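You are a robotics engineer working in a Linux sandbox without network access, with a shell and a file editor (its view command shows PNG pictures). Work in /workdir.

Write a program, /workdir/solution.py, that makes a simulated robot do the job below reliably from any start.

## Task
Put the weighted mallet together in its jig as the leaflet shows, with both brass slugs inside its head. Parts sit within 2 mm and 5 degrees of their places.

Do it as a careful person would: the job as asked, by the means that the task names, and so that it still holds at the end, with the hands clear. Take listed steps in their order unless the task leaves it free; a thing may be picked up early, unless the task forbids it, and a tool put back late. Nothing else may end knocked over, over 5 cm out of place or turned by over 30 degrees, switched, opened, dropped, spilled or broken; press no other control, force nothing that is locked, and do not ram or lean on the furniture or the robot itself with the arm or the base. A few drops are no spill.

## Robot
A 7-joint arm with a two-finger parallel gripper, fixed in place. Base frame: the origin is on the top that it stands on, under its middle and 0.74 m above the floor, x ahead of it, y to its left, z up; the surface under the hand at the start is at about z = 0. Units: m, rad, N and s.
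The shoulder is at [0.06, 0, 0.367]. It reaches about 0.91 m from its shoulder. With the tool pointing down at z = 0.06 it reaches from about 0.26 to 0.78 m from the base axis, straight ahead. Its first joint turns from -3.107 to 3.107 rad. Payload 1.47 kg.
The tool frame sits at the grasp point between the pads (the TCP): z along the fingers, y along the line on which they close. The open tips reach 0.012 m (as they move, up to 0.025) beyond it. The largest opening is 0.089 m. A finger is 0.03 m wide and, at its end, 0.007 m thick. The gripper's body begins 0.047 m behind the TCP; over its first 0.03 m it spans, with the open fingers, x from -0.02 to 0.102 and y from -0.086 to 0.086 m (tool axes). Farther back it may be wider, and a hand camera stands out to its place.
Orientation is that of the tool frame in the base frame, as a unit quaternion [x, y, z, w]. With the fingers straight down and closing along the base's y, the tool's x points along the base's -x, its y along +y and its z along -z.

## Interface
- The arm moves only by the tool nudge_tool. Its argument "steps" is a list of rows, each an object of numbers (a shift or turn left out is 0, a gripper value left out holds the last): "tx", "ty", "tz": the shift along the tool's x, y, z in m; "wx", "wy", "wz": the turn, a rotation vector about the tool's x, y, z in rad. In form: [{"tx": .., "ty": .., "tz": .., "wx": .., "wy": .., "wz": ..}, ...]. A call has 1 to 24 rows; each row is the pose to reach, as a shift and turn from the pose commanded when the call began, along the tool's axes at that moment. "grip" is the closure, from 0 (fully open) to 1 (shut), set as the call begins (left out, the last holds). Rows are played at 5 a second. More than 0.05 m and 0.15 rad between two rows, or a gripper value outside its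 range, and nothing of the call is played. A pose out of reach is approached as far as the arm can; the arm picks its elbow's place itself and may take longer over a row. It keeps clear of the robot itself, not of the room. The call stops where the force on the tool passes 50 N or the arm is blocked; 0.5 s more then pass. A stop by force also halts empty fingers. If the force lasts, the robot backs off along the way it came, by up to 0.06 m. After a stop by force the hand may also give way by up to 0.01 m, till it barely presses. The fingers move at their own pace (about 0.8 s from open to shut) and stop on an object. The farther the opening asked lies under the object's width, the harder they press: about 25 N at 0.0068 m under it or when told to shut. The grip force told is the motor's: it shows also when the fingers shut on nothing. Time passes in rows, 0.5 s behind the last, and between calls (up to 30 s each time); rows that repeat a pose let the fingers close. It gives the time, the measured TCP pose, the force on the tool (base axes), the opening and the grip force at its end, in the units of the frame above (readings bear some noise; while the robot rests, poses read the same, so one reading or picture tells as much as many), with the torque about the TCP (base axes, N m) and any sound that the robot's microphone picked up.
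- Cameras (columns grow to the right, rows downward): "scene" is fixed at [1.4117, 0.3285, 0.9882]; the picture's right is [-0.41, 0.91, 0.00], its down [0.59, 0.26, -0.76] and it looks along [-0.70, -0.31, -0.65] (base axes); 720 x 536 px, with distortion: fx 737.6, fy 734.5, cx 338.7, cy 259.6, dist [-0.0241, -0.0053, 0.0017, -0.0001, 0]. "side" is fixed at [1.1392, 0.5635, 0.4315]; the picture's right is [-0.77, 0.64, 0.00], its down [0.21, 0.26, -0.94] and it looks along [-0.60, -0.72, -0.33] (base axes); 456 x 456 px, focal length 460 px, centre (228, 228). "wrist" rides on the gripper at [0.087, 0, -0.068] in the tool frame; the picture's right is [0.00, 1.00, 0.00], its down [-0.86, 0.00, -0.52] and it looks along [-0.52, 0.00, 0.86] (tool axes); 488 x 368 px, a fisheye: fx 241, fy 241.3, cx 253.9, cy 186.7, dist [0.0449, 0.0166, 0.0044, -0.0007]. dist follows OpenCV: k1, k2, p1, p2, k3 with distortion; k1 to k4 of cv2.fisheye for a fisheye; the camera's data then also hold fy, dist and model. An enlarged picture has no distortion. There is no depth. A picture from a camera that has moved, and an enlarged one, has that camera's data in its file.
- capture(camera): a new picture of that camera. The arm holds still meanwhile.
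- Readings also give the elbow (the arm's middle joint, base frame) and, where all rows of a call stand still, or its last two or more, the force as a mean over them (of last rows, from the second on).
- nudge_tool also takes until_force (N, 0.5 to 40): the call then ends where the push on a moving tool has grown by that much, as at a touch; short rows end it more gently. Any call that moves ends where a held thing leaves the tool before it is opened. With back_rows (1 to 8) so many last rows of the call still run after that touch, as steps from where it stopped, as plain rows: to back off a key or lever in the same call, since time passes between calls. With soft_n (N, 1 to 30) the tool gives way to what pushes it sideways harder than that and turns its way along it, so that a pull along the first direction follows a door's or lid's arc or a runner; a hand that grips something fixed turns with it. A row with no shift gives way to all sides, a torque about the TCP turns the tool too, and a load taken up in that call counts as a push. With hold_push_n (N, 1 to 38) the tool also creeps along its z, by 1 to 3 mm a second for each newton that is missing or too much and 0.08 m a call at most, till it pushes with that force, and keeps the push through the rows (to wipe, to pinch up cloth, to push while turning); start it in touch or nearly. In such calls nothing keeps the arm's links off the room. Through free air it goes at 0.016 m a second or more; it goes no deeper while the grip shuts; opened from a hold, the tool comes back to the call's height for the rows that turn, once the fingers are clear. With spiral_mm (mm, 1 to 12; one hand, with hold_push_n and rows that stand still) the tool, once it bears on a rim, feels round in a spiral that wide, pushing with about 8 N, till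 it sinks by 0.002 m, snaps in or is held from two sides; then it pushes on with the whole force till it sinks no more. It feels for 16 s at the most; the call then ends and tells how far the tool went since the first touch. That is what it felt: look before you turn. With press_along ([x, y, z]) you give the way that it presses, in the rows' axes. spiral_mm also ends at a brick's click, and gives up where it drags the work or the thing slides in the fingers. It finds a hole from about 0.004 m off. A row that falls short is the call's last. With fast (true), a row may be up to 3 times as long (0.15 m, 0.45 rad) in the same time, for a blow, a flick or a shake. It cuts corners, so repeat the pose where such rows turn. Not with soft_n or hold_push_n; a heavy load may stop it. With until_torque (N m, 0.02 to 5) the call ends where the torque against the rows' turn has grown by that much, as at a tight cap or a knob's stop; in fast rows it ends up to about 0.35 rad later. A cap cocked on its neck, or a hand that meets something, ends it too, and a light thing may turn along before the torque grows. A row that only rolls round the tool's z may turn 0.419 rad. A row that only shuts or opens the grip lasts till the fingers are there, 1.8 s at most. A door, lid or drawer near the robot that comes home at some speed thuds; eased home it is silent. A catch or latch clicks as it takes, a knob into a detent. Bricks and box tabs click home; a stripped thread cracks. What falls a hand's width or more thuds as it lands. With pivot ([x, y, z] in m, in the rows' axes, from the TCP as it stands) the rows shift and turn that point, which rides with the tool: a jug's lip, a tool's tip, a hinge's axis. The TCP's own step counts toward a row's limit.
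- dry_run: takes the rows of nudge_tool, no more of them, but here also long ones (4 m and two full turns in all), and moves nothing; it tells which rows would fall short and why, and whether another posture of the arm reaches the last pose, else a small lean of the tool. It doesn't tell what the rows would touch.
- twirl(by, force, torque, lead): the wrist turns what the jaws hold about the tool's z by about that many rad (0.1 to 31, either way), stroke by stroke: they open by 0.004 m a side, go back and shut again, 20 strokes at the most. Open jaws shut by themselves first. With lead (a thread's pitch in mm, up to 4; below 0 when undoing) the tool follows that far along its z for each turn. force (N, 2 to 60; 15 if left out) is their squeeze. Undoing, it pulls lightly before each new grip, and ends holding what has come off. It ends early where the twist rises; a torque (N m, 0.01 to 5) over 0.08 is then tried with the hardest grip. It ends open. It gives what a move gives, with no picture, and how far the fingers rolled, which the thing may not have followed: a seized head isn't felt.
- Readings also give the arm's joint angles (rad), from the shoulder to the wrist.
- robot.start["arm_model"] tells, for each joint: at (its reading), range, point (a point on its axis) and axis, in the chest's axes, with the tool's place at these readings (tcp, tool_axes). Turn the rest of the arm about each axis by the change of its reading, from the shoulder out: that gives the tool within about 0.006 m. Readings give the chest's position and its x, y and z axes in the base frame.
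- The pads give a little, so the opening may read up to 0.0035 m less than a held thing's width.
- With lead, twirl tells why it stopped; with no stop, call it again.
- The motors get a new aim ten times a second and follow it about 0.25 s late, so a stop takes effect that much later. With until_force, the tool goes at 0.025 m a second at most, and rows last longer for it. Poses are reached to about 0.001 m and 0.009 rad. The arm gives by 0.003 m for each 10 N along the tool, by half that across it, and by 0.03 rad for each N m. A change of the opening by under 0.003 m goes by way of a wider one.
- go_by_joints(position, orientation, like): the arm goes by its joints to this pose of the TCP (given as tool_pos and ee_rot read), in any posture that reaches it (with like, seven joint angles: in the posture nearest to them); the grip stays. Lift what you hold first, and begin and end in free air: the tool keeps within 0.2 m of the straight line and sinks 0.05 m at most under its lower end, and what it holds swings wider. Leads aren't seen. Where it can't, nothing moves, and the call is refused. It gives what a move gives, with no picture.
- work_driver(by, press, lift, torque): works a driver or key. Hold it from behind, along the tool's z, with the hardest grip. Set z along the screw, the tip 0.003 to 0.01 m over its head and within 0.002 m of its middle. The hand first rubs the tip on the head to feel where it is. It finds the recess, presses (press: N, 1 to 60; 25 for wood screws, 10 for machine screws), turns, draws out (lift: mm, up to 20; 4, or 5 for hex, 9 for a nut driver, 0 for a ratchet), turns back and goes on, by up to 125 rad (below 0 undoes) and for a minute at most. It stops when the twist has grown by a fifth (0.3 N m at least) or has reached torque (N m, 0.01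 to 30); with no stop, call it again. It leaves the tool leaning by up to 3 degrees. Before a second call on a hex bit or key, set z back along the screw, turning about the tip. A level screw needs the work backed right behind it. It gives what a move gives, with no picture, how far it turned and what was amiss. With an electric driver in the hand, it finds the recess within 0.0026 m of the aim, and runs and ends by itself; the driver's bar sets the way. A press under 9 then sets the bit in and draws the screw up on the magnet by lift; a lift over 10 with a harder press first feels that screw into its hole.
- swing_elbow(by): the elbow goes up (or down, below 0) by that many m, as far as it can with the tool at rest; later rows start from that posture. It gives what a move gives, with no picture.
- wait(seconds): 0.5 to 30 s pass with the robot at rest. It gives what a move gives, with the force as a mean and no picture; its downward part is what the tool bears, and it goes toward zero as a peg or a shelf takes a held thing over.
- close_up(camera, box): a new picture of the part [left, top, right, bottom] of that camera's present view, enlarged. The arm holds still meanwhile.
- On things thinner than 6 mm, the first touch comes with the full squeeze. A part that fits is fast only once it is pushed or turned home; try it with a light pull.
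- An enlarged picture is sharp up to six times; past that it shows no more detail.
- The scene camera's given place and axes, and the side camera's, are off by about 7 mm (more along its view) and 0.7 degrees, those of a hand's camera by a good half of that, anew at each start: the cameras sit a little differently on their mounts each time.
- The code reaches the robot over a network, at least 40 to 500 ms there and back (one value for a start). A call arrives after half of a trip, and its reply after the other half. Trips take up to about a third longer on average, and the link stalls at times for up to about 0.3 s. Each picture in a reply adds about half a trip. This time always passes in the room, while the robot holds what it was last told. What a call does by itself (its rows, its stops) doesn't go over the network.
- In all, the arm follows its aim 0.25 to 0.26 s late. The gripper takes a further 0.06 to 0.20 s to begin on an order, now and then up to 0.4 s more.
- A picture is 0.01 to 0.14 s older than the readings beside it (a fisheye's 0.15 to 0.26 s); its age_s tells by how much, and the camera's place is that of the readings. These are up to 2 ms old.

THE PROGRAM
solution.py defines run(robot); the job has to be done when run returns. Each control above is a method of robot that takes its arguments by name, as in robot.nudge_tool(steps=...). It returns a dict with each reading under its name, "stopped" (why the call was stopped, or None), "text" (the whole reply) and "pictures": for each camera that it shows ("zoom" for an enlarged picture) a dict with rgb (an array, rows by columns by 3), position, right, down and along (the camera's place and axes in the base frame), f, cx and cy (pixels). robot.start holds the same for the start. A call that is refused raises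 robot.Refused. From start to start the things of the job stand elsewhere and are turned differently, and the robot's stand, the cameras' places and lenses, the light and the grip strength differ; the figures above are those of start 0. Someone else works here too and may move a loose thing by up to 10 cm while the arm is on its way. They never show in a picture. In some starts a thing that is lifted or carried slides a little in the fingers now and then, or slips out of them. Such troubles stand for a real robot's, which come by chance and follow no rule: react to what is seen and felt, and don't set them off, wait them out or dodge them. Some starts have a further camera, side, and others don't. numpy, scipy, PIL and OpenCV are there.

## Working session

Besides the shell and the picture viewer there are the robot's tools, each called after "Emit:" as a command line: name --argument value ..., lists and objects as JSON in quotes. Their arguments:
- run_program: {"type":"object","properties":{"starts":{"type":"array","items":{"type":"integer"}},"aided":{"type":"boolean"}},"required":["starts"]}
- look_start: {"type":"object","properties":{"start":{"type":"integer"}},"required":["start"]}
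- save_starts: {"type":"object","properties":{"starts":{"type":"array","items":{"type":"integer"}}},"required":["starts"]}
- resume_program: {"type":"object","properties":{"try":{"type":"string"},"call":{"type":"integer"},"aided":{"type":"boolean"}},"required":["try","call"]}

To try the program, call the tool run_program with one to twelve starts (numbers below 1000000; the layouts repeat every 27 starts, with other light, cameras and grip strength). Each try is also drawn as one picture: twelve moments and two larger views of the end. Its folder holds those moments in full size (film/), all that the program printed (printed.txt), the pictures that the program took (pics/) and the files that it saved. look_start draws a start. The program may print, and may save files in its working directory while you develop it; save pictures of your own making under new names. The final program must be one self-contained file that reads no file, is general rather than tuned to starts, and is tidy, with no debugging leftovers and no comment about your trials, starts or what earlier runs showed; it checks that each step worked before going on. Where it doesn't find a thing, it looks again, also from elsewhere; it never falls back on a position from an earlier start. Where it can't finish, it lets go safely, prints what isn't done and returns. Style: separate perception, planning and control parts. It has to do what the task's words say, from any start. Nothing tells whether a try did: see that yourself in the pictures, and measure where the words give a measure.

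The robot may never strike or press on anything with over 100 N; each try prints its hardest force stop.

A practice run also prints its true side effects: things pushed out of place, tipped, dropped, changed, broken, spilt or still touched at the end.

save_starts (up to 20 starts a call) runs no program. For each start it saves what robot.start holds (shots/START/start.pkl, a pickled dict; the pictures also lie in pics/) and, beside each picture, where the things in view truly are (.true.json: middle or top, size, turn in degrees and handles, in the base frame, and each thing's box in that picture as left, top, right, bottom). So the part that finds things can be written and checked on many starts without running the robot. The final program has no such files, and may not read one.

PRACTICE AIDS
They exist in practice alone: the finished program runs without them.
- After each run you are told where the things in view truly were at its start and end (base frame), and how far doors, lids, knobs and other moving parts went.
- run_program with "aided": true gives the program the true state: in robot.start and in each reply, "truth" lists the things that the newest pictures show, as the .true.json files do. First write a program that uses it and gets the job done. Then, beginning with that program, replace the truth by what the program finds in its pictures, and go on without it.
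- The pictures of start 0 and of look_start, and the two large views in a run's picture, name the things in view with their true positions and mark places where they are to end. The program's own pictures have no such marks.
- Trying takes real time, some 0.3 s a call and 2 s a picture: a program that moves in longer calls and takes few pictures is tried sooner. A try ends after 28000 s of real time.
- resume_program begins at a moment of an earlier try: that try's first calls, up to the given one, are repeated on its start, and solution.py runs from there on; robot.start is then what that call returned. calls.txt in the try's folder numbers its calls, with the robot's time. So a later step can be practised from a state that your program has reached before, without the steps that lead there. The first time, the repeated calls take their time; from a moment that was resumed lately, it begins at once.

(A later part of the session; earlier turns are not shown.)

```bash
cd /workdir && cat src/d_finding.py
```

```text
# =============================================================================
# Perception: finding the things
# =============================================================================

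ON_LEVEL = np.array([1, 1, 1e-3, 1e-3, 1e-3, 1])     # frees a resting thing to slide and to turn only


def search_level(views, marks, cell, yaws, around, radius):
    """The flat pose at which marked points best show their colours.

    marks are rows of (points on one level, colour, weight); a weight below 0 asks for another colour.
    """
    size = max(np.linalg.norm(points[:, :2], axis=1).max() for points, _, _ in marks)
    half = int(size / cell) + 2
    steps = np.arange(-int(radius / cell) - half, int(radius / cell) + half + 1) * cell
    xs, ys = np.meshgrid(around[0] + steps, around[1] + steps)
    evidence = []
    for points, colour, _ in marks:
        places = np.column_stack([xs.ravel(), ys.ravel(), np.full(xs.size, points[0, 2])])
        votes, voters = np.zeros(xs.size), np.full(xs.size, 0.2)
        for view in views:
            seen = np.flatnonzero(view.shows(places, bare=True))
            seen = seen[view.shows(places[seen])]
            if len(seen):
                votes[seen] += 2 * view.looks(places[seen], colour) - 1
                voters[seen] += 1
        evidence.append((votes / voters).reshape(xs.shape).astype(np.float32))
    too_far = np.hypot(xs - around[0], ys - around[1]) > radius
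    best = (-np.inf, None)
    for yaw in yaws:
        score = np.zeros(xs.shape, np.float32)
        for (points, _, weight), layer in zip(marks, evidence):
            kernel = np.zeros((2 * half + 1, 2 * half + 1), np.float32)
            u, v = np.round(moved(flat_pose(0, 0, 0, yaw), points)[:, :2] / cell).astype(int).T + half
            np.add.at(kernel, (v, u), weight / len(points))
            score += cv2.filter2D(layer, -1, kernel)
        score[too_far] = -np.inf
        top = np.unravel_index(score.argmax(), score.shape)
        if score[top] > best[0]:
            best = (score[top], flat_pose(xs[top], ys[top], 0, yaw))
    return best[1]


def frame_points(x0, x1, y0, y1, level, step):
    """Points along the four sides of a rectangle."""
    xs, ys = (np.linspace(a, b, int((b - a) / step) + 2) for a, b in ((x0, x1), (y0, y1)))
    return np.vstack([grid(xs, (y0, y1), [level]), grid((x0, x1), ys, [level])])


def find_jig(view):
    """The jig's pose and a score, from the pattern of its blue stops on the grey plate."""
    count, _, sizes, centres = cv2.connectedComponentsWithStats((view.mask('blue') > 0.6).astype(np.uint8))
    largest = [k for k in np.argsort(-sizes[:, 4]) if k and sizes[k, 4] > 12][:25]
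    if len(largest) < 2:
        return None, 0.0
    blobs = view.on_level(centres[largest], 0.018)[:, :2]
    pattern = np.vstack([grid((-0.029, 0.029), (-0.0625, 0.0625)), [(0.237, 0)]])
    blue = np.array([box.pose[:3, 3] + Z * box.half[2] for box in STOPS.boxes + STOPS.boxes[-1:] * 3])
    grey = grid(np.linspace(0.06, 0.2, 5), (-0.06, 0, 0.06), [JIG_TOP])
    bench = frame_points(-0.08, 0.29, -0.11, 0.11, 0, 0.05)
    best = (None, 0.0)
    for a, b in itertools.permutations(blobs, 2):
        for p, q in itertools.combinations(pattern, 2):
            if abs(np.linalg.norm(b - a) - np.linalg.norm(q - p)) < 0.015:
                pose = flat_pose(0, 0, 0, np.arctan2(*(b - a)[::-1]) - np.arctan2(*(q - p)[::-1]))
                pose[:2, 3] = (a + b) / 2 - pose[:2, :2] @ (p + q) / 2
                score = np.prod([np.mean(view.looks(moved(pose, points), colour) * view.shows(moved(pose, points)))
                                 for points, colour in ((blue, 'blue'), (grey, 'grey'), (bench, 'bench'))])
                if score > best[1] and np.linalg.norm(pose[:2, 3] - SHOULDER[:2]) < FARTHEST:
                    best = (pose, score)
    if best[0] is None:
        return best
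    fit = fit_outline(STOPS, best[0], [view], 0.02 * ON_LEVEL * (1, 1, 1, 1, 1, 5), reach=0.008)
    return fit.pose, best[1] * fit.support


def find_leaflet(views, jig):
    """The fit of the leaflet: a white board that leans back, with bench before it."""
    marks = []
    for up in (0.01, 0.1, 0.2, 0.29):
        marks.append((moved(BOARD_POSE, grid(np.linspace(-0.195, 0.195, 14), [up], [0])), 'paper', 1))
        marks.append((moved(BOARD_POSE, grid((-0.235, 0.235), [up], [0])), 'paper', -0.5))
    marks.append((moved(BOARD_POSE, grid(np.linspace(-0.19, 0.19, 14), [0.335], [0])), 'paper', -1))
    marks.append((grid(np.linspace(-0.19, 0.19, 14), [-0.12], [0]), 'bench', 2))
    fit = Fit(search_level(views, marks, 0.0125, np.arange(0, 360, 5) * DEG, jig[:3, 3], 0.6))
    for reach in (0.025, 0.012):
        fit = fit_outline(LEAFLET, fit.pose, views, 0.02 * ON_LEVEL * (1, 1, 1, 1, 1, 4), reach=reach)
    return fit


def find_wall(views, leaflet):
    """The foot of the wooden wall behind the leaflet, as a pose with y into the wall; or None."""
    along = np.linspace(-0.9, 0.9, 37)
    marks = np.vstack([grid(along, [-0.03], [0]), grid(along, [0], (0.02, 0.07))])
    poses = np.array([leaflet @ flat_pose(0, back, 0, yaw * DEG)
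                      for back in np.arange(0.09, 0.33, 0.012) for yaw in np.arange(-24, 25, 1.5)])
    points = (marks @ poses[:, :3, :3].swapaxes(1, 2) + poses[:, None, :3, 3]).reshape(-1, 3)
    total = np.zeros(len(poses))
    for view in views:
        seen = view.shows(points, LEAFLET.boxes_at(leaflet))
        bench, wood = ((view.looks(points, colour) * seen).reshape(len(poses), -1) for colour in ('bench', 'maple'))
        total += (bench[:, :len(along)] * wood[:, len(along):].reshape(len(poses), len(along), 2).min(2)).sum(1)
    return poses[total.argmax()] if total.max() > 3 else None


@dataclass
class Blob:
    """A patch of one colour in a view."""
    mask: np.ndarray
    place: np.ndarray       # on the bench
    area: float             # across the line of sight


def colour_in(view, shape):
    """The colour that a shape has in a view; small as it is in a wide one, brass pales."""
    return 'yellowish' if shape is SLUG and not view.is_enlarged else shape.colour


def unexplained(view, shape, world, but=()):
    """The pixels that have the shape's colour and belong to nothing known."""
    mask = (view.mask(colour_in(view, shape)) > 0.55).astype(np.uint8)
    known = [thing for thing in world.things(but) if thing.shape.colour in (shape.colour, 'maple')]
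    mask[view.silhouette([box.grown(thing.doubt + 0.001).corners() for thing in known for box in thing.boxes()
                          if view.shows(box.pose[:3, 3], border=-150, bare=True)[0]])] = 0
    return cv2.morphologyEx(mask, cv2.MORPH_OPEN, np.ones((3, 3), np.uint8))


def blobs_in(view, shape, world, but=(), least=0.25):
    """The unexplained patches of about the shape's size, or down to the least share of its smallest face."""
    _, labels, sizes, centres = cv2.connectedComponentsWithStats(unexplained(view, shape, world, but), connectivity=4)
    faces, found = np.prod(shape.size) / shape.size, []
    for k in np.flatnonzero(sizes[1:, 4] > 10) + 1:
        place = view.on_level(centres[k], shape.size.min() / 2)[0]
        area = sizes[k, 4] * (np.linalg.norm(place - view.eye) / view.focal[0]) ** 2
        if (least * faces.min() < area < 1.8 * np.linalg.norm(faces) and world.is_workplace(place)
                and view.shows(place, world.backdrop())[0]):
            found.append(Blob(ndimage.binary_fill_holes(labels == k), place, area))
    return found


def overlap(view, shape, pose, blob, blinds=None):
    """Shared area over joint area of a blob and a shape's silhouette, leaving out what is hidden."""
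    drawn = view.silhouette([moved(pose, shape.corners[piece]) for piece in shape.pieces])
    extra = np.argwhere(drawn & ~blob.mask)[:, ::-1]
    missed = len(extra)
    if missed and blinds is not None:
        some = extra[::max(missed // 200, 1)]
        missed *= 0.3 + 0.7 * np.mean(view.shows(view.on_level(some, pose[2, 3]), blinds, border=-1))
    return np.count_nonzero(drawn & blob.mask) / (np.count_nonzero(blob.mask) + missed)


def match_blob(view, shape, blob, world, but=()):
    """The resting pose of the shape that suits a blob best, and a score from 0 to 1."""
    pixels = np.argwhere(blob.mask)[:, ::-1]
    blinds, options = world.blinds(but), []
    for number, rest in enumerate(shape.rests):
        level = world.floor_under(blob.place) - shape.lowest(pose_of(rotation=rest))
        points = view.on_level(pixels[::max(len(pixels) // 400, 1)], level)[:, :2].astype(np.float32)
        middle, _, angle = cv2.minAreaRect(points)
        yaws = angle + np.arange(0, 360 if shape is HANDLE else 180, 90 if shape.size.max() > 0.1 else 15)
        poses = [flat_pose(*middle, level, yaw * DEG) @ pose_of(rotation=rest)
                 for yaw in ([0] if shape.is_round and not number else yaws)]
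        poses.sort(key=lambda pose: -overlap(view, shape, pose, blob))
        if shape is CORE:
            poses[1] = nudged(poses[0], np.r_[0, 0, 0, Z * np.pi / 2])
        for pose in poses[:2 if shape in (CORE, HANDLE) else 1]:
            if overlap(view, shape, pose, blob, blinds) > 0.35:
                fit = fit_resting(shape, pose, [view], 0.008, blinds)
                score = 0.75 * overlap(view, shape, fit.pose, blob, blinds) + 0.25 * fit.support
                options.append((fit.pose, score - 0.03 * (number > 0)))
    return max(options, key=lambda option: option[1], default=(None, 0.0))


def fit_resting(shape, guess, views, reach, blinds):
    """Fits a thing that rests on its support."""
    spin = 1e-3 if shape.is_round and abs(guess[2, 2]) > 0.7 else 15
    return fit_outline(shape, guess, views, 0.02 * ON_LEVEL * (1, 1, 1, 1, 1, spin), blinds=blinds, reach=reach)


def stands_free(view, place, radius, world):
    """Whether there is bench or jig round a place, as there is round a part of this job."""
    ring = circle(radius + 0.03, 0) + np.r_[place[:2], 0]
    ring = ring[view.shows(ring, world.blinds())]
    on_jig = np.array([world.floor_under(point) > 0 for point in ring])
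    return len(ring) > 4 and np.mean((view.looks(ring, 'bench') > 0.5) | on_jig) > 0.55


def spot_rack(view, world):
    """A rough pose of the rack, a grey bar under something like a dowel; or None."""
    top = grid(np.linspace(-0.078, 0.078, 9), (-0.015, 0.015), [0.011])
    around = frame_points(-0.105, 0.105, -0.044, 0.044, 0, 0.035)
    frames = np.array([flat_pose(0, 0, 0.011, yaw) @ pose_of(-slot[:3, 3] * X)
                       for yaw in np.arange(0, 360, 6) * DEG for slot in RACK_SLOTS[:2]])
    offsets = np.vstack([top, around]) @ frames[:, :3, :3].swapaxes(1, 2) + frames[:, None, :3, 3]
    best, highest = None, 0.4
    for blob in blobs_in(view, DOWEL, world):
        foot = view.on_level(np.argwhere(blob.mask)[:, ::-1].mean(0), 0.042)[0] * (1, 1, 0)
        points = (offsets + foot).reshape(-1, 3)
        seen = view.shows(points, world.backdrop() + world.fixtures()).reshape(len(frames), -1)
        grey, wood, bench = (view.looks(points, colour).reshape(seen.shape) for colour in ('grey', 'maple', 'bench'))
        values = np.c_[np.maximum(grey, 0.7 * wood)[:, :len(top)], bench[:, len(top):]]
        values = np.where(seen, values, 0.55)
        scores = values[:, :len(top)].mean(1) ** 2 * values[:, len(top):].mean(1)
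        if scores.max() > highest:
            best, highest = shifted(frames[scores.argmax()], foot), scores.max()
    return best


def presence(view, shape, pose, blinds):
    """The share of a thing's visible part that has its colour, and the share of it that is visible."""
    points = moved(pose, shape.inside)
    seen = view.shows(points, blinds)
    return (np.mean(view.looks(points[seen], colour_in(view, shape)) > 0.4) if seen.any() else 0.0), seen.mean()


def solve_mount(sightings, jig):
    """The error of the hand camera's mount and the jig's pose, from fits of the jig in several views.

    A sighting holds the camera's given pose, the pose that was taken for it, and the fit.
    """
    seen, weights = [], []
    for _, taken, fit in sightings:
        swing = np.block([[np.eye(3), np.cross(np.eye(3), taken[:3, 3] - fit.pose[:3, 3])], [np.zeros((3, 3)), np.eye(3)]])
        noise = swing @ np.diag([3e-4] * 3 + [1e-3] * 3) ** 2 @ swing.T
        covariance = np.linalg.inv(fit.information + np.eye(6)) + noise
        seen.append(inverse(taken) @ fit.pose)
        weights.append(np.linalg.cholesky(np.linalg.inv(covariance)).T)

    def poses(values):
        return nudged(np.eye(4), values[:6]), nudged(jig, np.r_[values[6:8], -jig[2, 3], 0, 0, values[8]])

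    def misses(values):
        mount, place = poses(values)
        return np.concatenate([weight @ twist_to(place, given @ mount @ local)
                               for (given, _, _), local, weight in zip(sightings, seen, weights)]
                              + [values[:6] / ([0.005] * 3 + [0.008] * 3)])

    solution = least_squares(misses, np.zeros(9), x_scale=1e-3, loss='soft_l1', f_scale=2)
    spread = np.sqrt(np.diag(np.linalg.inv(solution.jac.T @ solution.jac)))
    return *poses(solution.x), np.linalg.norm(spread[6:8])


def fit_held(shape, guess, axes, views, spread, blinds):
    """Fits a part that lies between the pads; axes are the tool's."""
    spreads = np.array([spread, 0.0008, spread, 0.01, 20 * spread, 0.01])
    return fit_outline(shape, guess, views, spreads, axes, blinds, reach=0.002 + 1.5 * spread)


def end_edges(shape, pose, end, view, blinds):
    """Points that a view shows on the two round edges at one end of a rod: places, tangents and weights."""
    outward = circle(1, 0, 48)
    faces = [outward, unit(outward + Z * end), np.tile(Z * end, (48, 1))]
    radius, half = shape.size[0] / 2, shape.size[2] / 2
    bevel = half - np.abs(shape.corners[:, 2]).min()
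    rings = [radius * outward + Z * end * (half - bevel), (radius - bevel) * outward + Z * end * half]
    eye = moved(inverse(pose), view.eye)
    fronts = np.concatenate([sum(1 * (np.sum(face * (eye - ring), axis=1) > 0) for face in faces[k:k + 2])
                             for k, ring in enumerate(rings)])
    points, tangents = moved(pose, np.vstack(rings)), np.tile(np.cross(Z, outward), (2, 1)) @ pose[:3, :3].T
    seen = (fronts > 0) & view.shows(points, blinds)
    return points[seen], tangents[seen], 1 / fronts[seen] ** 2


def edge_strength(view, points, tangents, shifts):
    """For each shift and each point, from 0 to 1: how plain an edge the view has along the tangent."""
    normals = unit(view.project(points + 1e-4 * tangents) - view.project(points))[:, ::-1] * (1, -1)
    across = normals * 0.0003 * view.focal[0] / np.linalg.norm(points[0] - view.eye)
    pixels = view.project((points + shifts[:, None]).reshape(-1, 3)).reshape(len(shifts), -1, 2)
    a, b = (np.log(view.sample(view.smooth, pixels + side * across) + 12) for side in (-1, 1))
    step = np.linalg.norm(a - b, axis=2)
    return step ** 2 / (step ** 2 + 0.15 ** 2)


def fit_held_rod(shape, guess, tool, view, blinds):
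    """Fits a rod between the pads by the edges of its two ends, whose colour can't be relied on.

    It may have slid, most likely downwards, and turned about the place where it is gripped.
    """
    axes, pivot = tool[:3, :3], moved(tool, Z * 0.012)
    pivot = guess[:3, 3] + guess[:3, 2] * (guess[:3, 2] @ (pivot - guess[:3, 3]))
    slides = [(0.0007 * axes[:, 0], 0), (0.0007 * axes[:, 2], 0), (0.0025 * (Z - axes[:, 1] * axes[2, 1]), 0),
              (0.05 * np.cross(axes[:, 1], guess[:3, 3] - pivot), 0.05)]
    twists = np.array([np.r_[shift, angle * axes[:, 1]] for shift, angle in slides])
    steps, sideways = np.arange(-0.009, 0.009, 0.00015), np.linspace(-0.0012, 0.0012, 9)
    scores, pulls, count = [], [], 0
    for end in (-1, 1):
        lever = guess[:3, 2] * end * shape.size[2] / 2
        way = unit(np.cross(guess[:3, 3] + lever - view.eye, axes[:, 1]))
        points, tangents, weights = end_edges(shape, guess, end, view, blinds)
        shifts = grid(sideways, steps) @ np.array([axes[:, 1], way])
        strengths = edge_strength(view, points, tangents, shifts) if len(points) else np.zeros((len(shifts), 0))
        scores.append(((strengths @ weights + 0.3 * 3) / (weights.sum() + 3)).reshape(len(sideways), -1))
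        pulls.append((twists[:, :3] + np.cross(twists[:, 3:], lever)) @ way)
        count += len(points)
    pulls, offsets = np.array(pulls), grid(steps, steps)
    precision = np.linalg.inv(pulls @ pulls.T + 0.0003 ** 2 * np.eye(2))
    support = (scores[0][:, :, None] + scores[1][:, None, :]).reshape(len(sideways), -1) / 2
    oddness = np.log1p(np.sum(offsets @ precision * offsets, axis=1) + (sideways[:, None] / 0.0007) ** 2)
    side, best = np.unravel_index(np.argmax(support - 0.03 * oddness), support.shape)
    twist = offsets[best] @ precision @ pulls @ twists + np.r_[sideways[side] * axes[:, 1], 0, 0, 0]
    return Fit(nudged(guess, twist), support[side, best], count)


def fit_seated(shape, seat, views, world):
    """The pose of the part that sits at this seat in the jig, or None if there is none or it isn't home."""
    blinds = world.blinds()
    if shape is SLUG:
        return seat if is_slug_flush(seat, views[0], world) else None
    spread = {DOWEL: (0.0005, 0.0005, 0.01, 0.02, 0.02, 1e-4),
              HANDLE: (0.002, 0.002, 0.0003, 0.003, 0.003, 0.03)}.get(shape, (0.002, 0.002, 0.005, 0.04, 0.04, 0.03))
    fit = fit_outline(shape, seat, views, np.array(spread), blinds=blinds, reach=0.004)
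    is_plain = fit.count > 15 and fit.support > 0.6 and presence(views[0], shape, fit.pose, blinds)[0] > 0.6
    return fit.pose if is_plain and is_home(shape, fit.pose, seat) else None


def is_slug_flush(seat, view, world):
    """Whether there is brass in the core's hole and none beside it, as there would be if it stood out."""
    dowels = [box.grown(0.001) for thing in world.built if thing.shape is DOWEL for box in thing.boxes()]
    top = moved(seat, np.vstack([circle(radius, 0.0115) for radius in (0.003, 0.006)]))
    beside = moved(seat, circle(0.012, 0.0125, 48))
    top, beside = (view.looks(points, 'brass')[view.shows(points, dowels)] for points in (top, beside))
    return len(top) > 8 and np.mean(top > 0.4) > 0.7 and np.sum(beside > 0.5) < 5


def is_home(shape, pose, seat):
    """Whether a part sits at its seat. Its neighbours hold each part sideways, all but the handle's far end."""
    miss = inverse(seat) @ shape.nearest_turn(pose, seat)
    aside, high = {HANDLE: (0.0016, 0.002), DOWEL: (0.0025, 0.0025)}.get(shape, (0.003, 0.0018))
    return np.hypot(*miss[:2, 3]) < aside and abs(miss[2, 3]) < high and gap(np.eye(4), miss)[1] < 4 * DEG


class Evidence:
    """What a view shows of a part whose pose is not known: where its colour is, and rays that must meet it."""

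    def __init__(self, view, shape, place, radius, world):
        self.view, self.shape, self.blinds = view, shape, world.blinds()
        own = ndimage.binary_fill_holes(view.mask(colour_in(view, shape)) > 0.45)
        self.away = ndimage.distance_transform_edt(~own) * np.linalg.norm(place - view.eye) / view.focal[0]
        pixels = np.argwhere(unexplained(view, shape, world))[:, ::-1]
        rays = view.rays(pixels[::len(pixels) // 600 + 1]) if len(pixels) else np.empty((0, 3))
        nearest = view.eye + rays * (rays @ (place - view.eye))[:, None]
        keep = np.linalg.norm(nearest - place, axis=1) < radius
        keep[keep] = ~hidden(view.eye, nearest[keep], world.backdrop())
        self.rays = rays[keep][::keep.sum() // 60 + 1]

    def misfit(self, poses, points):
        """For each pose: how far the part's points stray from its colour, plus how far the rays pass it by."""
        view, flat = self.view, points.reshape(-1, 3)
        u, v = np.round(view.project(flat)).astype(int).T
        stray = np.minimum(self.away[np.clip(v, 0, view.height - 1), np.clip(u, 0, view.width - 1)], 0.006)
        stray[stray > 0] *= np.where(view.shows(flat[stray > 0], self.blinds), 1, 0.05)
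        passing = np.full((len(poses), len(self.rays)), 0.008)
        for box in self.shape.boxes:
            frames = poses @ box.pose
            way = np.abs(self.rays @ frames[:, :3, :3])
            moment = np.abs(np.cross((frames[:, None, :3, 3] - view.eye), self.rays) @ frames[:, :3, :3])
            extent = np.roll(way, 1, 2) * np.roll(box.half, 2) + np.roll(way, 2, 2) * np.roll(box.half, 1)
            passing = np.minimum(passing, ((moment - extent) / np.sqrt(1.0001 - way ** 2)).max(2) - box.rounding)
        return stray.reshape(len(poses), -1).mean(1) + np.maximum(passing, 0).sum(1) / max(len(self.rays), 1)


def seek_poses(shape, starts, evidence, spread, axes=np.eye(3), solids=()):
    """The few poses that suit the evidence best, found by ever smaller random steps from the best starts."""
    random = np.random.default_rng(0)
    corners = shape.corners[np.concatenate(shape.pieces)]
    marks = np.vstack([points[random.permutation(len(points))[:28]] for points in (corners, shape.inside)])

    def misfit(poses):
        points = marks @ poses[:, :3, :3].swapaxes(1, 2) + poses[:, None, :3, 3]
        depth = np.min([points[..., 2]] + [box.distance(points) for box in solids], axis=0)
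        return np.mean([view.misfit(poses, points) for view in evidence], 0) + np.maximum(-depth, 0).mean(1)

    poses = starts[np.argsort(misfit(starts))[:20]]
    for scale in np.geomspace(1, 0.05, 18):
        steps = random.normal(size=(len(poses), 16, 6)) * spread * scale
        steps[:, 0] = 0
        options = scattered(np.repeat(poses, 16, 0), steps.reshape(-1, 6), axes)
        misfits = misfit(options).reshape(len(poses), 16)
        poses = options[misfits.argmin(1) + 16 * np.arange(len(poses))]
    distinct = []
    for pose in poses[np.argsort(misfits.min(1))]:
        if all(np.any(np.array(gap(shape.nearest_turn(pose, other), other)) > (0.004, 0.15)) for other in distinct):
            distinct.append(pose)
    return distinct[:4]


def refit_held(shape, guess, axes, views, world):
    """Fits a part that may have slid and turned a good way between the pads."""
    spread = np.array([0.004, 0, 0.004, 0, 0.15, 0])
    starts = scattered(np.tile(guess, (600, 1, 1)), np.random.default_rng(0).normal(size=(600, 6)) * 2 * spread, axes)
    evidence = [Evidence(view, shape, guess[:3, 3], shape.size.max() / 2 + 0.02, world) for view in views]
    return max((fit_held(shape, pose, axes, views, 0.002, world.blinds())
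                for pose in seek_poses(shape, starts, evidence, spread, axes)), key=lambda fit: fit.support)


def fit_fallen(shape, place, views, world):
    """Fits a part that lies near the place, however tilted and on whatever, to views from several sides."""
    radius, blinds, random = shape.size.max() / 2 + 0.04, world.blinds(), np.random.default_rng(0)
    evidence = [Evidence(view, shape, place, radius, world) for view in views]
    sights = [(seen.view.eye, unit(np.median(seen.rays, 0))) for seen in evidence if len(seen.rays) > 8]
    if len(sights) < 2:
        return Fit(pose_of(place))
    across = [np.eye(3) - np.outer(ray, ray) for _, ray in sights]
    middle = np.linalg.solve(sum(across) + 0.01 * np.eye(3),
                             sum(part @ eye for part, (eye, _) in zip(across, sights)) + 0.01 * place)
    spread = np.r_[np.full(3, 0.002 + 0.03 * shape.size.max()), np.full(3, 0.25)]
    starts = np.array([pose_of(middle, turn(Z * yaw) @ rest) for yaw in np.arange(0, 360, 3) * DEG for rest in shape.rests])
    starts = np.concatenate([scattered(starts, random.normal(size=(len(starts), 6)) * spread * (1, 1, 1, tilt, tilt, 0))
                             for tilt in (0, 0, 0.5, 0.5, 1, 1, 2, 2, 3)])
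    solids = [box for box in blinds if box.distance(middle) < radius]
    poses = seek_poses(shape, starts, evidence, spread, solids=solids)
    if shape is CORE:
        poses.append(poses[0] @ flat_pose(0, 0, 0, np.pi / 2))
    fit = max((fit_outline(shape, pose, views, 2 * spread, blinds=blinds, reach=0.005) for pose in poses),
              key=lambda option: option.support * min(option.count / 60, 1))
    if shape.is_round:
        axis = fit.pose[:3, 2]
        level = unit(np.cross(Z + 1e-6 * X, axis))
        fit.pose = pose_of(fit.pose[:3, 3], np.column_stack([np.cross(level, axis), level, axis]))
    flat = pose_of(fit.pose[:3, 3], swing_between(fit.pose[:3, :3] @ upmost_axis(fit.pose), Z) @ fit.pose[:3, :3])
    flat = shifted(flat, Z * (world.floor_under(flat[:3, 3]) - shape.lowest(flat)))
    is_flat = np.all(np.array(gap(flat, fit.pose)) < (0.002, 0.02 + 0.002 / shape.size.max()))
    return fit_resting(shape, flat, views, 0.002, blinds) if is_flat else fit
```

```bash
cd /workdir && cat src/e_eyes.py src/i_job.py
```

```text
# =============================================================================
# Perception: using the cameras and keeping the world up to date
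# =============================================================================

class Eyes:
    """Takes pictures and enters what they show into the world. It never moves the arm."""

    def __init__(self, robot, arm, kinematics, world):
        self.robot, self.arm, self.kinematics, self.world = robot, arm, kinematics, world
        self.mount, self.mount_doubt = np.eye(4), 0.012
        self.sightings = []
        self.tints = {}
        self.first = {camera: self._view(camera, picture) for camera, picture in robot.start['pictures'].items()}
        self.overviews = list(self.first.values())

    # ---- pictures

    def _view(self, camera, picture, is_enlarged=False):
        """A view from a picture. A camera's first few wide pictures tell its colour cast."""
        given = self.arm.pose @ CAMERA_MOUNT
        _, centres, radii = self.kinematics.link_balls(self.arm.joints)
        blinds = STAND + [Box(pose_of(centre), np.zeros(3), 0.85 * radius) for centre, radius in zip(centres[0], radii)]
        blinds += [box.at(self.arm.pose) for box in hand_blinds(self.arm.opening)]
        if camera == 'wrist':
            view = View(picture, given @ self.mount @ inverse(given), blinds, self.mount_doubt)
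        else:
            view = View(picture, np.eye(4), [box.grown(0.01) for box in blinds], 0.025)
        if not is_enlarged and len(self.tints.setdefault(camera, [])) < 5:
            self.tints[camera].append(view.bench_tint())
        view.camera, view.is_enlarged = camera, is_enlarged
        view.balance(np.median(self.tints[camera], 0))
        return view

    def wide(self, camera='wrist'):
        return self._view(camera, self.robot.capture(camera=camera)['pictures'][camera])

    def corrected(self, view):
        """A wide view of the hand's camera, set right by what is now known of its mount."""
        view.pose, view.doubt = view.given_pose @ self.mount, self.mount_doubt
        return view

    def close(self, points, camera='wrist', margin=0.008):
        """An enlarged view of these points, or None if they are outside the camera's picture."""
        lens = copy.copy(self.first[camera])
        if camera == 'wrist':
            lens.pose = self.arm.pose @ CAMERA_MOUNT @ self.mount
        size = np.array([lens.width, lens.height])
        pixels = lens.project(points)
        low, high = np.clip(pixels.min(0), 0, size), np.clip(pixels.max(0), 0, size)
        if np.any(high - low < 1):
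            return None
        half = np.max(high - low) / 2 + margin * lens.focal[0] / np.linalg.norm(points.mean(0) - lens.eye)
        half = np.minimum(max(half, 36), size / 2)
        middle = np.clip((low + high) / 2, half, size - half)
        box = [int(value) for value in np.r_[middle - half, middle + half]]
        return self._view(camera, self.robot.close_up(camera=camera, box=box)['pictures']['zoom'], is_enlarged=True)

    # ---- the jig and its surroundings

    def spot_jig(self, views):
        pose, score = max((find_jig(view) for view in views), key=lambda found: found[1])
        if score > 0.3:
            self.world.jig = pose
        return score > 0.3

    def spot_backdrop(self, views):
        """Enters wall and leaflet; tells whether the leaflet's outline was plain to see."""
        near = [view for view in views if view.doubt < 0.01]
        fit = find_leaflet(near if len(near) > 2 else views, self.world.jig)
        is_plain = fit.count > 60 and fit.support > 0.4
        if is_plain or self.world.leaflet is None:
            self.world.leaflet = fit.pose
            self.world.wall = find_wall(views, fit.pose) if is_plain else None
        return is_plain

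    def sight_jig(self, wide):
        """Measures the jig from the present pose, and from all such views the hand camera's mount."""
        guess = self.world.jig
        if not self.sightings:
            found, score = find_jig(wide)
            guess = found if score > 0.3 else guess
        corners = moved(guess, STOPS.corners)
        views = [wide] + list(filter(None, [self.close(corners[:-8], margin=0.02)]))
        blinds = self.world.backdrop() + [box for thing in self.world.things() for box in thing.boxes()]
        guess = fit_resting(STOPS, guess, views, 0.004 + self.mount_doubt, blinds).pose
        fit = fit_outline(STOPS, guess, views, [0.02] * 3 + [0.05] * 3, blinds=blinds, reach=0.004)
        if fit.count < 80 or fit.support < 0.5:
            return False
        self.sightings.append((wide.given_pose, wide.pose, fit))
        self.mount, self.world.jig, doubt = solve_mount(self.sightings, self.world.jig)
        self.mount_doubt = min(2.5 * doubt, 0.012)
        return True

    def is_bench(self, points):
        """At which of these points the overviews showed bench."""
        return sum((2 * view.looks(points, 'bench') - 1) * view.shows(points, self.world.backdrop())
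                   for view in self.overviews) > 0

    def bench_points(self):
        """Points just over the bench and the jig, all over the part of it where the job's things may lie."""
        steps = np.arange(-0.88, 0.89, 0.04)
        points = np.array([point for point in grid(steps, steps, [0]) + SHOULDER * (1, 1, 0)
                           if self.world.is_workplace(point)])
        is_bench = self.is_bench(points)
        is_near = np.linalg.norm(points[:, None] - points[is_bench], axis=2).min(1) < 0.06
        points = points[is_near] + Z * 0.016
        return points[np.min([box.distance(points) for box in STAND + self.world.backdrop()], axis=0) > 0.02]

    # ---- the loose things

    def scan(self, view):
        """Checks the known things against a wide view, and enters those that it newly shows."""
        world = self.world
        for thing in filter(None, [world.rack] + world.loose):
            if view.camera == 'wrist' and not self._is_still_there(thing, view):
                world.forget(thing)
        wanted = [shape for shape in (CHEEK, CORE, HANDLE, SLUG, DOWEL)
                  if world.missing(shape) and not (world.fallen and world.fallen.shape is shape)]
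        if DOWEL in wanted:
            self._enter_dowels(view)
        for shape in wanted:
            if shape is not DOWEL:
                self._enter_parts(shape, view)

    def _is_still_there(self, thing, view):
        """Whether the view leaves a thing standing, if not quite where it was; it is moved if it shows it better."""
        distance = np.linalg.norm(thing.position - view.eye)
        blinds, doubt = self.world.blinds(but=[thing]), view.doubt + 0.006 * distance
        share, seen = presence(view, thing.shape, thing.pose, blinds)
        if thing.shape.size.min() * view.focal[0] / distance < 9 or seen < 0.4:
            return True
        if share > 0.8 and (doubt > thing.doubt or len(self.world.companions(thing)) > 1):
            return True
        fit = fit_resting(thing.shape, thing.pose, [view], 0.005 + thing.doubt + view.doubt, blinds)
        if presence(view, thing.shape, fit.pose, blinds)[0] < 0.6:
            return False
        if fit.support > 0.5 and thing is not self.world.rack:
            thing.pose, thing.doubt = fit.pose, doubt
        return True

    def _enter_dowels(self, view):
        """Finds the rack if need be, and the dowels that stand in it."""
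        world = self.world
        pose = world.rack.pose if world.rack else spot_rack(view, world)
        if pose is None or not view.shows(pose[:3, 3], world.backdrop())[0]:
            return
        rack = world.rack or Thing(RACK, pose, 0.01)
        slots = [slot for slot in RACK_SLOTS if not any(gap(pose @ slot, thing.pose)[0] < 0.02 for thing in world.loose)]
        if world.rack and not any(presence(view, DOWEL, pose @ slot, rack.boxes())[0] > 0.3 for slot in slots):
            return
        close = self.close(moved(pose, np.vstack([RACK.corners, RACK.corners + Z * 0.04])), view.camera, 0.02)
        if close is None:
            return
        dowels = [box for slot in RACK_SLOTS for box in DOWEL.boxes_at(pose @ slot)]
        fit = fit_resting(RACK, pose, [close], 0.012, world.blinds(but=[rack]) + dowels)
        if fit.count < 20 or fit.support < 0.35:
            return
        rack.pose, rack.doubt = fit.pose, view.doubt + 0.006 * np.linalg.norm(rack.position - view.eye)
        for slot in slots:
            blinds = world.blinds(but=[rack]) + rack.boxes()
            fit = fit_resting(DOWEL, rack.pose @ slot, [close], 0.006, blinds)
            share, seen = presence(close, DOWEL, fit.pose, blinds)
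            if share > 0.7 and seen > 0.4 and gap(fit.pose, rack.pose @ slot)[0] < 0.008 and world.missing(DOWEL):
                world.rack = rack
                world.loose.append(Thing(DOWEL, fit.pose, rack.doubt))

    def _enter_parts(self, shape, view):
        world, radius = self.world, shape.size.max() / 2
        blobs = [blob for blob in blobs_in(view, shape, world) if stands_free(view, blob.place, radius, world)]
        for blob in sorted(blobs, key=lambda blob: np.linalg.norm(blob.place - view.eye))[:6]:
            if not world.missing(shape):
                break
            if np.count_nonzero(blob.mask) > 400 and match_blob(view, shape, blob, world)[1] < 0.45:
                continue
            outline = np.argwhere(blob.mask & ~ndimage.binary_erosion(blob.mask))[:, ::-1]
            close = self.close(view.on_level(outline, blob.place[2]), view.camera, 0.015)
            pose, score = self._best_match(shape, close, blob.place)
            if score > 0.72:
                world.loose.append(Thing(shape, pose, view.doubt + 0.004 * np.linalg.norm(blob.place - view.eye)))

    def _best_match(self, shape, view, place, but=()):
        blobs = [] if view is None else blobs_in(view, shape, self.world, but)
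        return max((match_blob(view, shape, blob, self.world, but) for blob in blobs
                    if np.linalg.norm((blob.place - place)[:2]) < 0.015 + shape.size.max() / 3),
                   key=lambda match: match[1], default=(None, 0.0))

    def measure(self, thing, wide):
        """Takes a loose part's exact pose from close by; tells whether that worked."""
        shape, blinds = thing.shape, self.world.blinds(but=[thing])
        close = self.close(moved(thing.pose, shape.corners), margin=0.012)
        if close is None:
            return False
        views = [close, wide] if shape.size.max() > 0.1 else [close]
        fit = fit_resting(shape, thing.pose, views, 0.004 + thing.doubt, blinds)
        if fit.support < 0.7 and not self.world.is_racked(thing):
            pose, score = self._best_match(shape, views[-1], thing.position, but=[thing])
            if score > 0.6:
                fit = max(fit, fit_resting(shape, pose, views, 0.004, blinds), key=lambda option: option.support)
        if fit.count < 20 or fit.support < 0.5 or presence(close, shape, fit.pose, blinds)[0] < 0.7:
            share, seen = presence(close, shape, thing.pose, blinds)
            return thing.doubt <= self.mount_doubt and (share > 0.85 or seen < 0.2)
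        by = fit.pose[:3, 3] - thing.position
        for other in self.world.companions(thing):
            other.pose, other.doubt = shifted(other.pose, by), min(other.doubt, 0.002)
        thing.pose, thing.doubt = fit.pose, self.mount_doubt
        return True

    def suspects(self, shape, wide):
        """The places at which a wide view shows something of the shape's colour that is not known."""
        blobs = blobs_in(wide, shape, self.world, least=0.15)
        return [blob.place for blob in sorted(blobs, key=lambda blob: -blob.area)
                if stands_free(wide, blob.place, shape.size.max() / 2, self.world)]

    def around(self, shape, place):
        """An enlarged view of all that a part lying about this place can cover."""
        reach = shape.size.max() / 2 + 0.02
        return self.close(place + np.vstack([circle(reach, 0), circle(reach, 0.05)]))

    def fallen(self, shape, place, views):
        """The part that lies about this place, however tilted; or None."""
        fit = fit_fallen(shape, place, views, self.world)
        shares, seen = np.array([presence(view, shape, fit.pose, self.world.blinds()) for view in views]).T
        if fit.count < 50 or fit.support < 0.55 or shares @ seen < 0.7 * seen.sum():
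            return None
        return Thing(shape, fit.pose, self.mount_doubt)

    # ---- parts in the hand and in the jig

    def _views_of(self, shape, pose):
        close = self.close(moved(pose, shape.corners), margin=0.012)
        return [] if close is None else [close, self.wide()] if shape.size.max() > 0.1 else [close]

    def held(self, shape, in_hand):
        """The pose in the tool's frame of the part that is held about so, or None if it isn't to be made out."""
        tool, world = self.arm.pose, self.world
        views = self._views_of(shape, tool @ in_hand)
        if not views:
            return None
        fit = fit_held(shape, tool @ in_hand, tool[:3, :3], views, 0.002, world.blinds())
        if fit.support < (0.6 if shape is SLUG else 0.72):
            fit = max(fit, refit_held(shape, tool @ in_hand, tool[:3, :3], views, world),
                      key=lambda option: option.support - 0.08 * (option is not fit))
        return inverse(tool) @ fit.pose if fit.count >= 20 and fit.support > 0.45 else None

    def seated(self, shape, seat):
        """The pose of the part that sits at this seat in the jig, or None if there is none or it isn't home."""
        views = self._views_of(shape, seat)
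        return fit_seated(shape, seat, views, self.world) if views else None
# =============================================================================
# The job
# =============================================================================

@dataclass(eq=False)
class Step:
    """One part of the mallet."""
    name: str
    shape: Shape
    place: tuple            # in the jig's frame
    depth: float            # how deep the hand puts it in
    force: float            # how hard it may be pushed
    mate: Shape = None      # what it joins
    drop: float = 0.0       # how far it slides on by itself
    has_room: bool = False  # its seat doesn't centre it


SIDES = (('right', -1), ('left', 1))
STEPS = [Step('lower cheek', CHEEK, (0, 0, 0.02), 0.008, 10),
         *(Step(f'{end} {side} dowel', DOWEL, (a * HOLE_X, b * HOLE_Y, 0.04), 0.016, 14, CHEEK)
           for side, b in SIDES for end, a in (('front', -1), ('rear', 1))),
         *(Step(f'{side} core', CORE, (0, b * HOLE_Y, 0.04), 0.04, 12, CHEEK) for side, b in SIDES),
         *(Step(f'{side} slug', SLUG, (0, b * HOLE_Y, 0.0395), 0.011, 10, CORE, drop=0.013) for side, b in SIDES),
         Step('handle', HANDLE, (NECK_TO_MIDDLE, 0, 0.04), 0.024, 4, has_room=True),
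         Step('upper cheek', CHEEK, (0, 0, 0.06), 0.016, 15)]
TALLEST_PART = 0.068
MATE_PLAY = 0.0007


class Scout:
    """Takes the hand's camera to where it sees what is wanted."""

    def __init__(self, hand):
        self.hand, self.arm, self.eyes, self.planner, self.world = hand, hand.arm, hand.eyes, hand.planner, hand.world

    def look_at(self, point, heights, unlike=()):
        """Goes to where the camera sees the point, turned away from the poses in unlike; gives the view or None."""
        def cost(lookout):
            turned = min([gap(lookout.pose, pose)[1] for pose in unlike] + [1.6])
            return lookout.cost + 0.6 * distance_of(self.arm.joints, lookout.joints) - 3 * turned

        for lookout in sorted(self.planner.lookouts(point, heights, self.hand.balls()), key=cost)[:4]:
            with suppress(OutOfReach):
                self.hand.travel(lookout.pose, lookout.joints)
                return self.eyes.wide()
        return None

    def look_round(self, point, heights, count):
        """Views of a point from several sides."""
        visited = []
        for _ in range(count):
            view = self.look_at(point, heights, visited)
            if view is None:
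                return
            visited.append(self.arm.pose)
            yield view

    def survey(self):
        """Finds the jig and what stands round it, and learns how the hand's camera sits."""
        world, eyes, arm = self.world, self.eyes, self.arm
        self.hand.move([shifted(arm.pose, Z * max(0.335 - arm.pose[2, 3], 0.0))], 0.02)
        if world.jig is None:
            self._spot_jig()
        eyes.spot_backdrop(eyes.overviews)
        views = []
        for view in self.look_round(moved(world.jig, (0.06, 0, 0.02)), (0.4, 0.45), 4):
            eyes.sight_jig(view)
            eyes.scan(eyes.corrected(view))
            views.append(view)
        eyes.overviews += [eyes.corrected(view) for view in views]
        is_plain = eyes.spot_backdrop(views + [eyes.first['scene']])
        world.backdrop_doubt, world.cruise_level = 0.008 if is_plain else 0.03, TALLEST_PART + 0.004
        for view in self.look_round(moved(world.jig, (0, 0, 0.02)), (0.19,), 3):
            eyes.sight_jig(view)
            eyes.scan(eyes.corrected(view))
        if eyes.mount_doubt > 0.002:
            raise Trouble('the jig could not be measured')

    def _spot_jig(self):
        """Finds the jig in the first pictures or, failing that, from high above the bench."""
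        eyes = self.eyes
        if eyes.spot_jig(eyes.overviews):
            return
        for angle in np.array([0, 45, -45, 90, -90]) * DEG:
            view = self.look_at(moved(flat_pose(*SHOULDER[:2], 0, angle), 0.42 * X), (0.42, 0.47))
            if view and eyes.spot_jig([view, eyes.wide('scene')]):
                return
        raise Trouble('the jig is not to be seen')

    def find(self, shape):
        """The loose parts of this shape, those nearest to the jig's head first; searches if none is known."""
        world = self.world
        if not world.loose_of(shape):
            places = [thing.position for thing in world.gone if thing.shape is shape]
            self.search(shape, places[-1] if places else world.jig[:3, 3])
        return sorted(world.loose_of(shape), key=lambda thing: np.linalg.norm(thing.position - world.jig[:3, 3]))

    def search(self, shape, start):
        """Looks for one more part of this shape, first about the start and then all over the bench."""
        world, eyes = self.world, self.eyes
        missing, examined = world.missing(shape), []
        for view in self._sweep(start * (1, 1, 0) + Z * 0.015, 0.3 if shape is HANDLE else 0.25):
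            eyes.scan(view)
            for place in eyes.suspects(shape, view)[:3]:
                if world.missing(shape) == missing and all(np.linalg.norm(place - other) > 0.03 for other in examined):
                    examined.append(place)
                    self.examine(shape, place)
            if world.missing(shape) < missing:
                return
        raise Trouble(f'the {shape.name} is not to be seen')

    def _sweep(self, start, height):
        """Views of the start from two sides, those of the fixed cameras, and then views of the rest of the bench."""
        unseen = self.eyes.bench_points()
        views = itertools.chain(self.look_round(start, (height, height + 0.08), 2),
                                (self.eyes.wide(camera) for camera in self.eyes.first if camera != 'wrist'))
        for _ in range(40):
            view = next(views, None)
            if view is None and len(unseen):
                point = unseen[np.linalg.norm(unseen - start, axis=1).argmin()]
                unseen = unseen[np.linalg.norm(unseen - point, axis=1) > 0.05]
                view = self.look_at(point, (0.25, 0.33))
            if view and len(unseen):
                is_near = np.linalg.norm(unseen - view.eye, axis=1) < 0.45
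                unseen = unseen[~(is_near & view.shows(unseen, self.world.blinds(), border=25))]
            if view:
                yield view

    def examine(self, shape, place):
        """Looks from several sides at what may be a part; if it is one, it is entered."""
        views = []
        for _ in self.look_round(place, (0.25, 0.32) if shape is HANDLE else (0.19, 0.26), 4):
            views += filter(None, [self.eyes.around(shape, place)])
            thing = self.eyes.fallen(shape, place, views) if len(views) > 2 else None
            if thing:
                self.world.loose.append(thing)
                return


class Job:
    def __init__(self, robot):
        self.world, arm = World(), Arm(robot)
        kinematics = Kinematics(robot.start)
        self.eyes = Eyes(robot, arm, kinematics, self.world)
        self.planner = Planner(kinematics, self.world)
        self.hand = Hand(arm, self.eyes, self.planner, self.world)
        self.scout = Scout(self.hand)
        self.done = {}          # for each step that is done, its part

    def run(self):
        self.persist('jig', self.scout.survey, tries=3)
        for step in STEPS:
            self.persist(step.name, lambda: self.build(step))

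    def persist(self, name, action, tries=10):
        for _ in range(tries):
            try:
                self.hand.back_out()
                return action()
            except Trouble as trouble:
                print(f'{name}: {trouble}')
        raise Trouble(f'gave up on the {name}')

    def finish(self):
        """Leaves the hand empty and clear of the work."""
        with suppress(Trouble):
            self.persist('hand', self._clear_hand, tries=3)
        left = [step.name for step in STEPS if step not in self.done]
        print(f'Not done: {", ".join(left)}.' if left else 'The mallet is put together.')

    def _clear_hand(self):
        if self.hand.load:
            self.hand.lay_aside()
        if self.world.jig is not None:
            self.scout.look_at(moved(self.world.jig, (0.06, 0, 0.02)), (0.3, 0.4))

    def seat_of(self, step):
        return self.world.jig @ pose_of(step.place)

    def berth_of(self, step):
        """Where the hand lets go of a part: at its seat, moved by as much as its mate was seen to be."""
        leads = [thing.position - self.seat_of(other)[:3, 3] for other, thing in self.done.items()
                 if other.shape is step.mate and other.place[1] * step.place[1] >= 0]
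        lead = np.clip(sum(leads, np.zeros(3)), -MATE_PLAY, MATE_PLAY) * (1, 1, 0)
        return Berth(shifted(self.seat_of(step), lead + Z * step.drop), step.depth + ENTRY_GAP)

    def build(self, step):
        """Puts one part in, and ends only when it has been seen to be home."""
        if self.world.fallen:
            self.account_for(self.world.fallen, step)
        if step in self.done:
            return
        berth = self.berth_of(step)
        if not self.hand.load:
            self.fetch(step.shape, berth)
        if not self.hand.insert(step, berth):
            self.hand.lay_aside()
            raise Trouble(f'the {step.shape.name} has to be held in another way')
        if not self.confirm(step):
            self.world.fallen = Thing(step.shape, self.seat_of(step))
            raise Trouble(f'the {step.shape.name} is not seen to be home')

    def confirm(self, step):
        """Looks whether a step's part is home; if so, the step is done."""
        pose = self.eyes.seated(step.shape, self.seat_of(step))
        if pose is not None:
            self.enter(step, Thing(step.shape, pose))
        return pose is not None

    def enter(self, step, thing):
        self.done[step], self.world.fallen = thing, None
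        self.world.built.append(thing)

    def account_for(self, fallen, step):
        """Finds a part that has left the hand: in a seat that is open to it, or else lying somewhere."""
        world, shape = self.world, fallen.shape
        alike = itertools.takewhile(lambda other: other.shape is shape, STEPS[STEPS.index(step):])
        near = [other for other in alike if other not in self.done and gap(self.seat_of(other), fallen.pose)[0] < 0.13]
        if near:
            for _ in self.scout.look_round(np.mean([self.seat_of(other)[:3, 3] for other in near], 0), (0.17, 0.22), 2):
                if any(self.confirm(other) for other in near):
                    return
        known = world.loose_of(shape)
        self.scout.search(shape, fallen.position)
        world.fallen = None
        thing = next(thing for thing in world.loose_of(shape) if thing not in known)
        for other in near:
            if is_home(shape, thing.pose, self.seat_of(other)):
                world.loose.remove(thing)
                self.enter(other, thing)

    def fetch(self, shape, berth):
        """Ends with a part of this shape in the hand, held so that it can be put down at the berth."""
        for _ in range(6):
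            thing, pick, spot = self.choose(shape, berth)
            if self.hand.take(thing, pick):
                if not spot:
                    return
                if not self.hand.put_down(spot):
                    self.hand.lay_aside()
        raise Trouble(f'the {shape.name} could not be taken')

    def choose(self, shape, berth):
        """A part, the way to take it, and the spot on which it has to be taken anew, if it has."""
        for thing in self.scout.find(shape):
            plan, spot = self.planner.move(thing, berth), None
            if not plan:
                plan, spot = self.planner.detour(thing, berth, self.eyes.is_bench)
            if plan:
                return thing, plan[0], spot
        self.planner.barred.clear()
        self.world.forget(self.scout.find(shape)[0])
        raise Trouble(f'there is no way to take the {shape.name}')


def run(robot):
    job = Job(robot)
    try:
        job.run()
    except Trouble as trouble:
        print(f'Stopped: {trouble}.')
    finally:
        job.finish()
```

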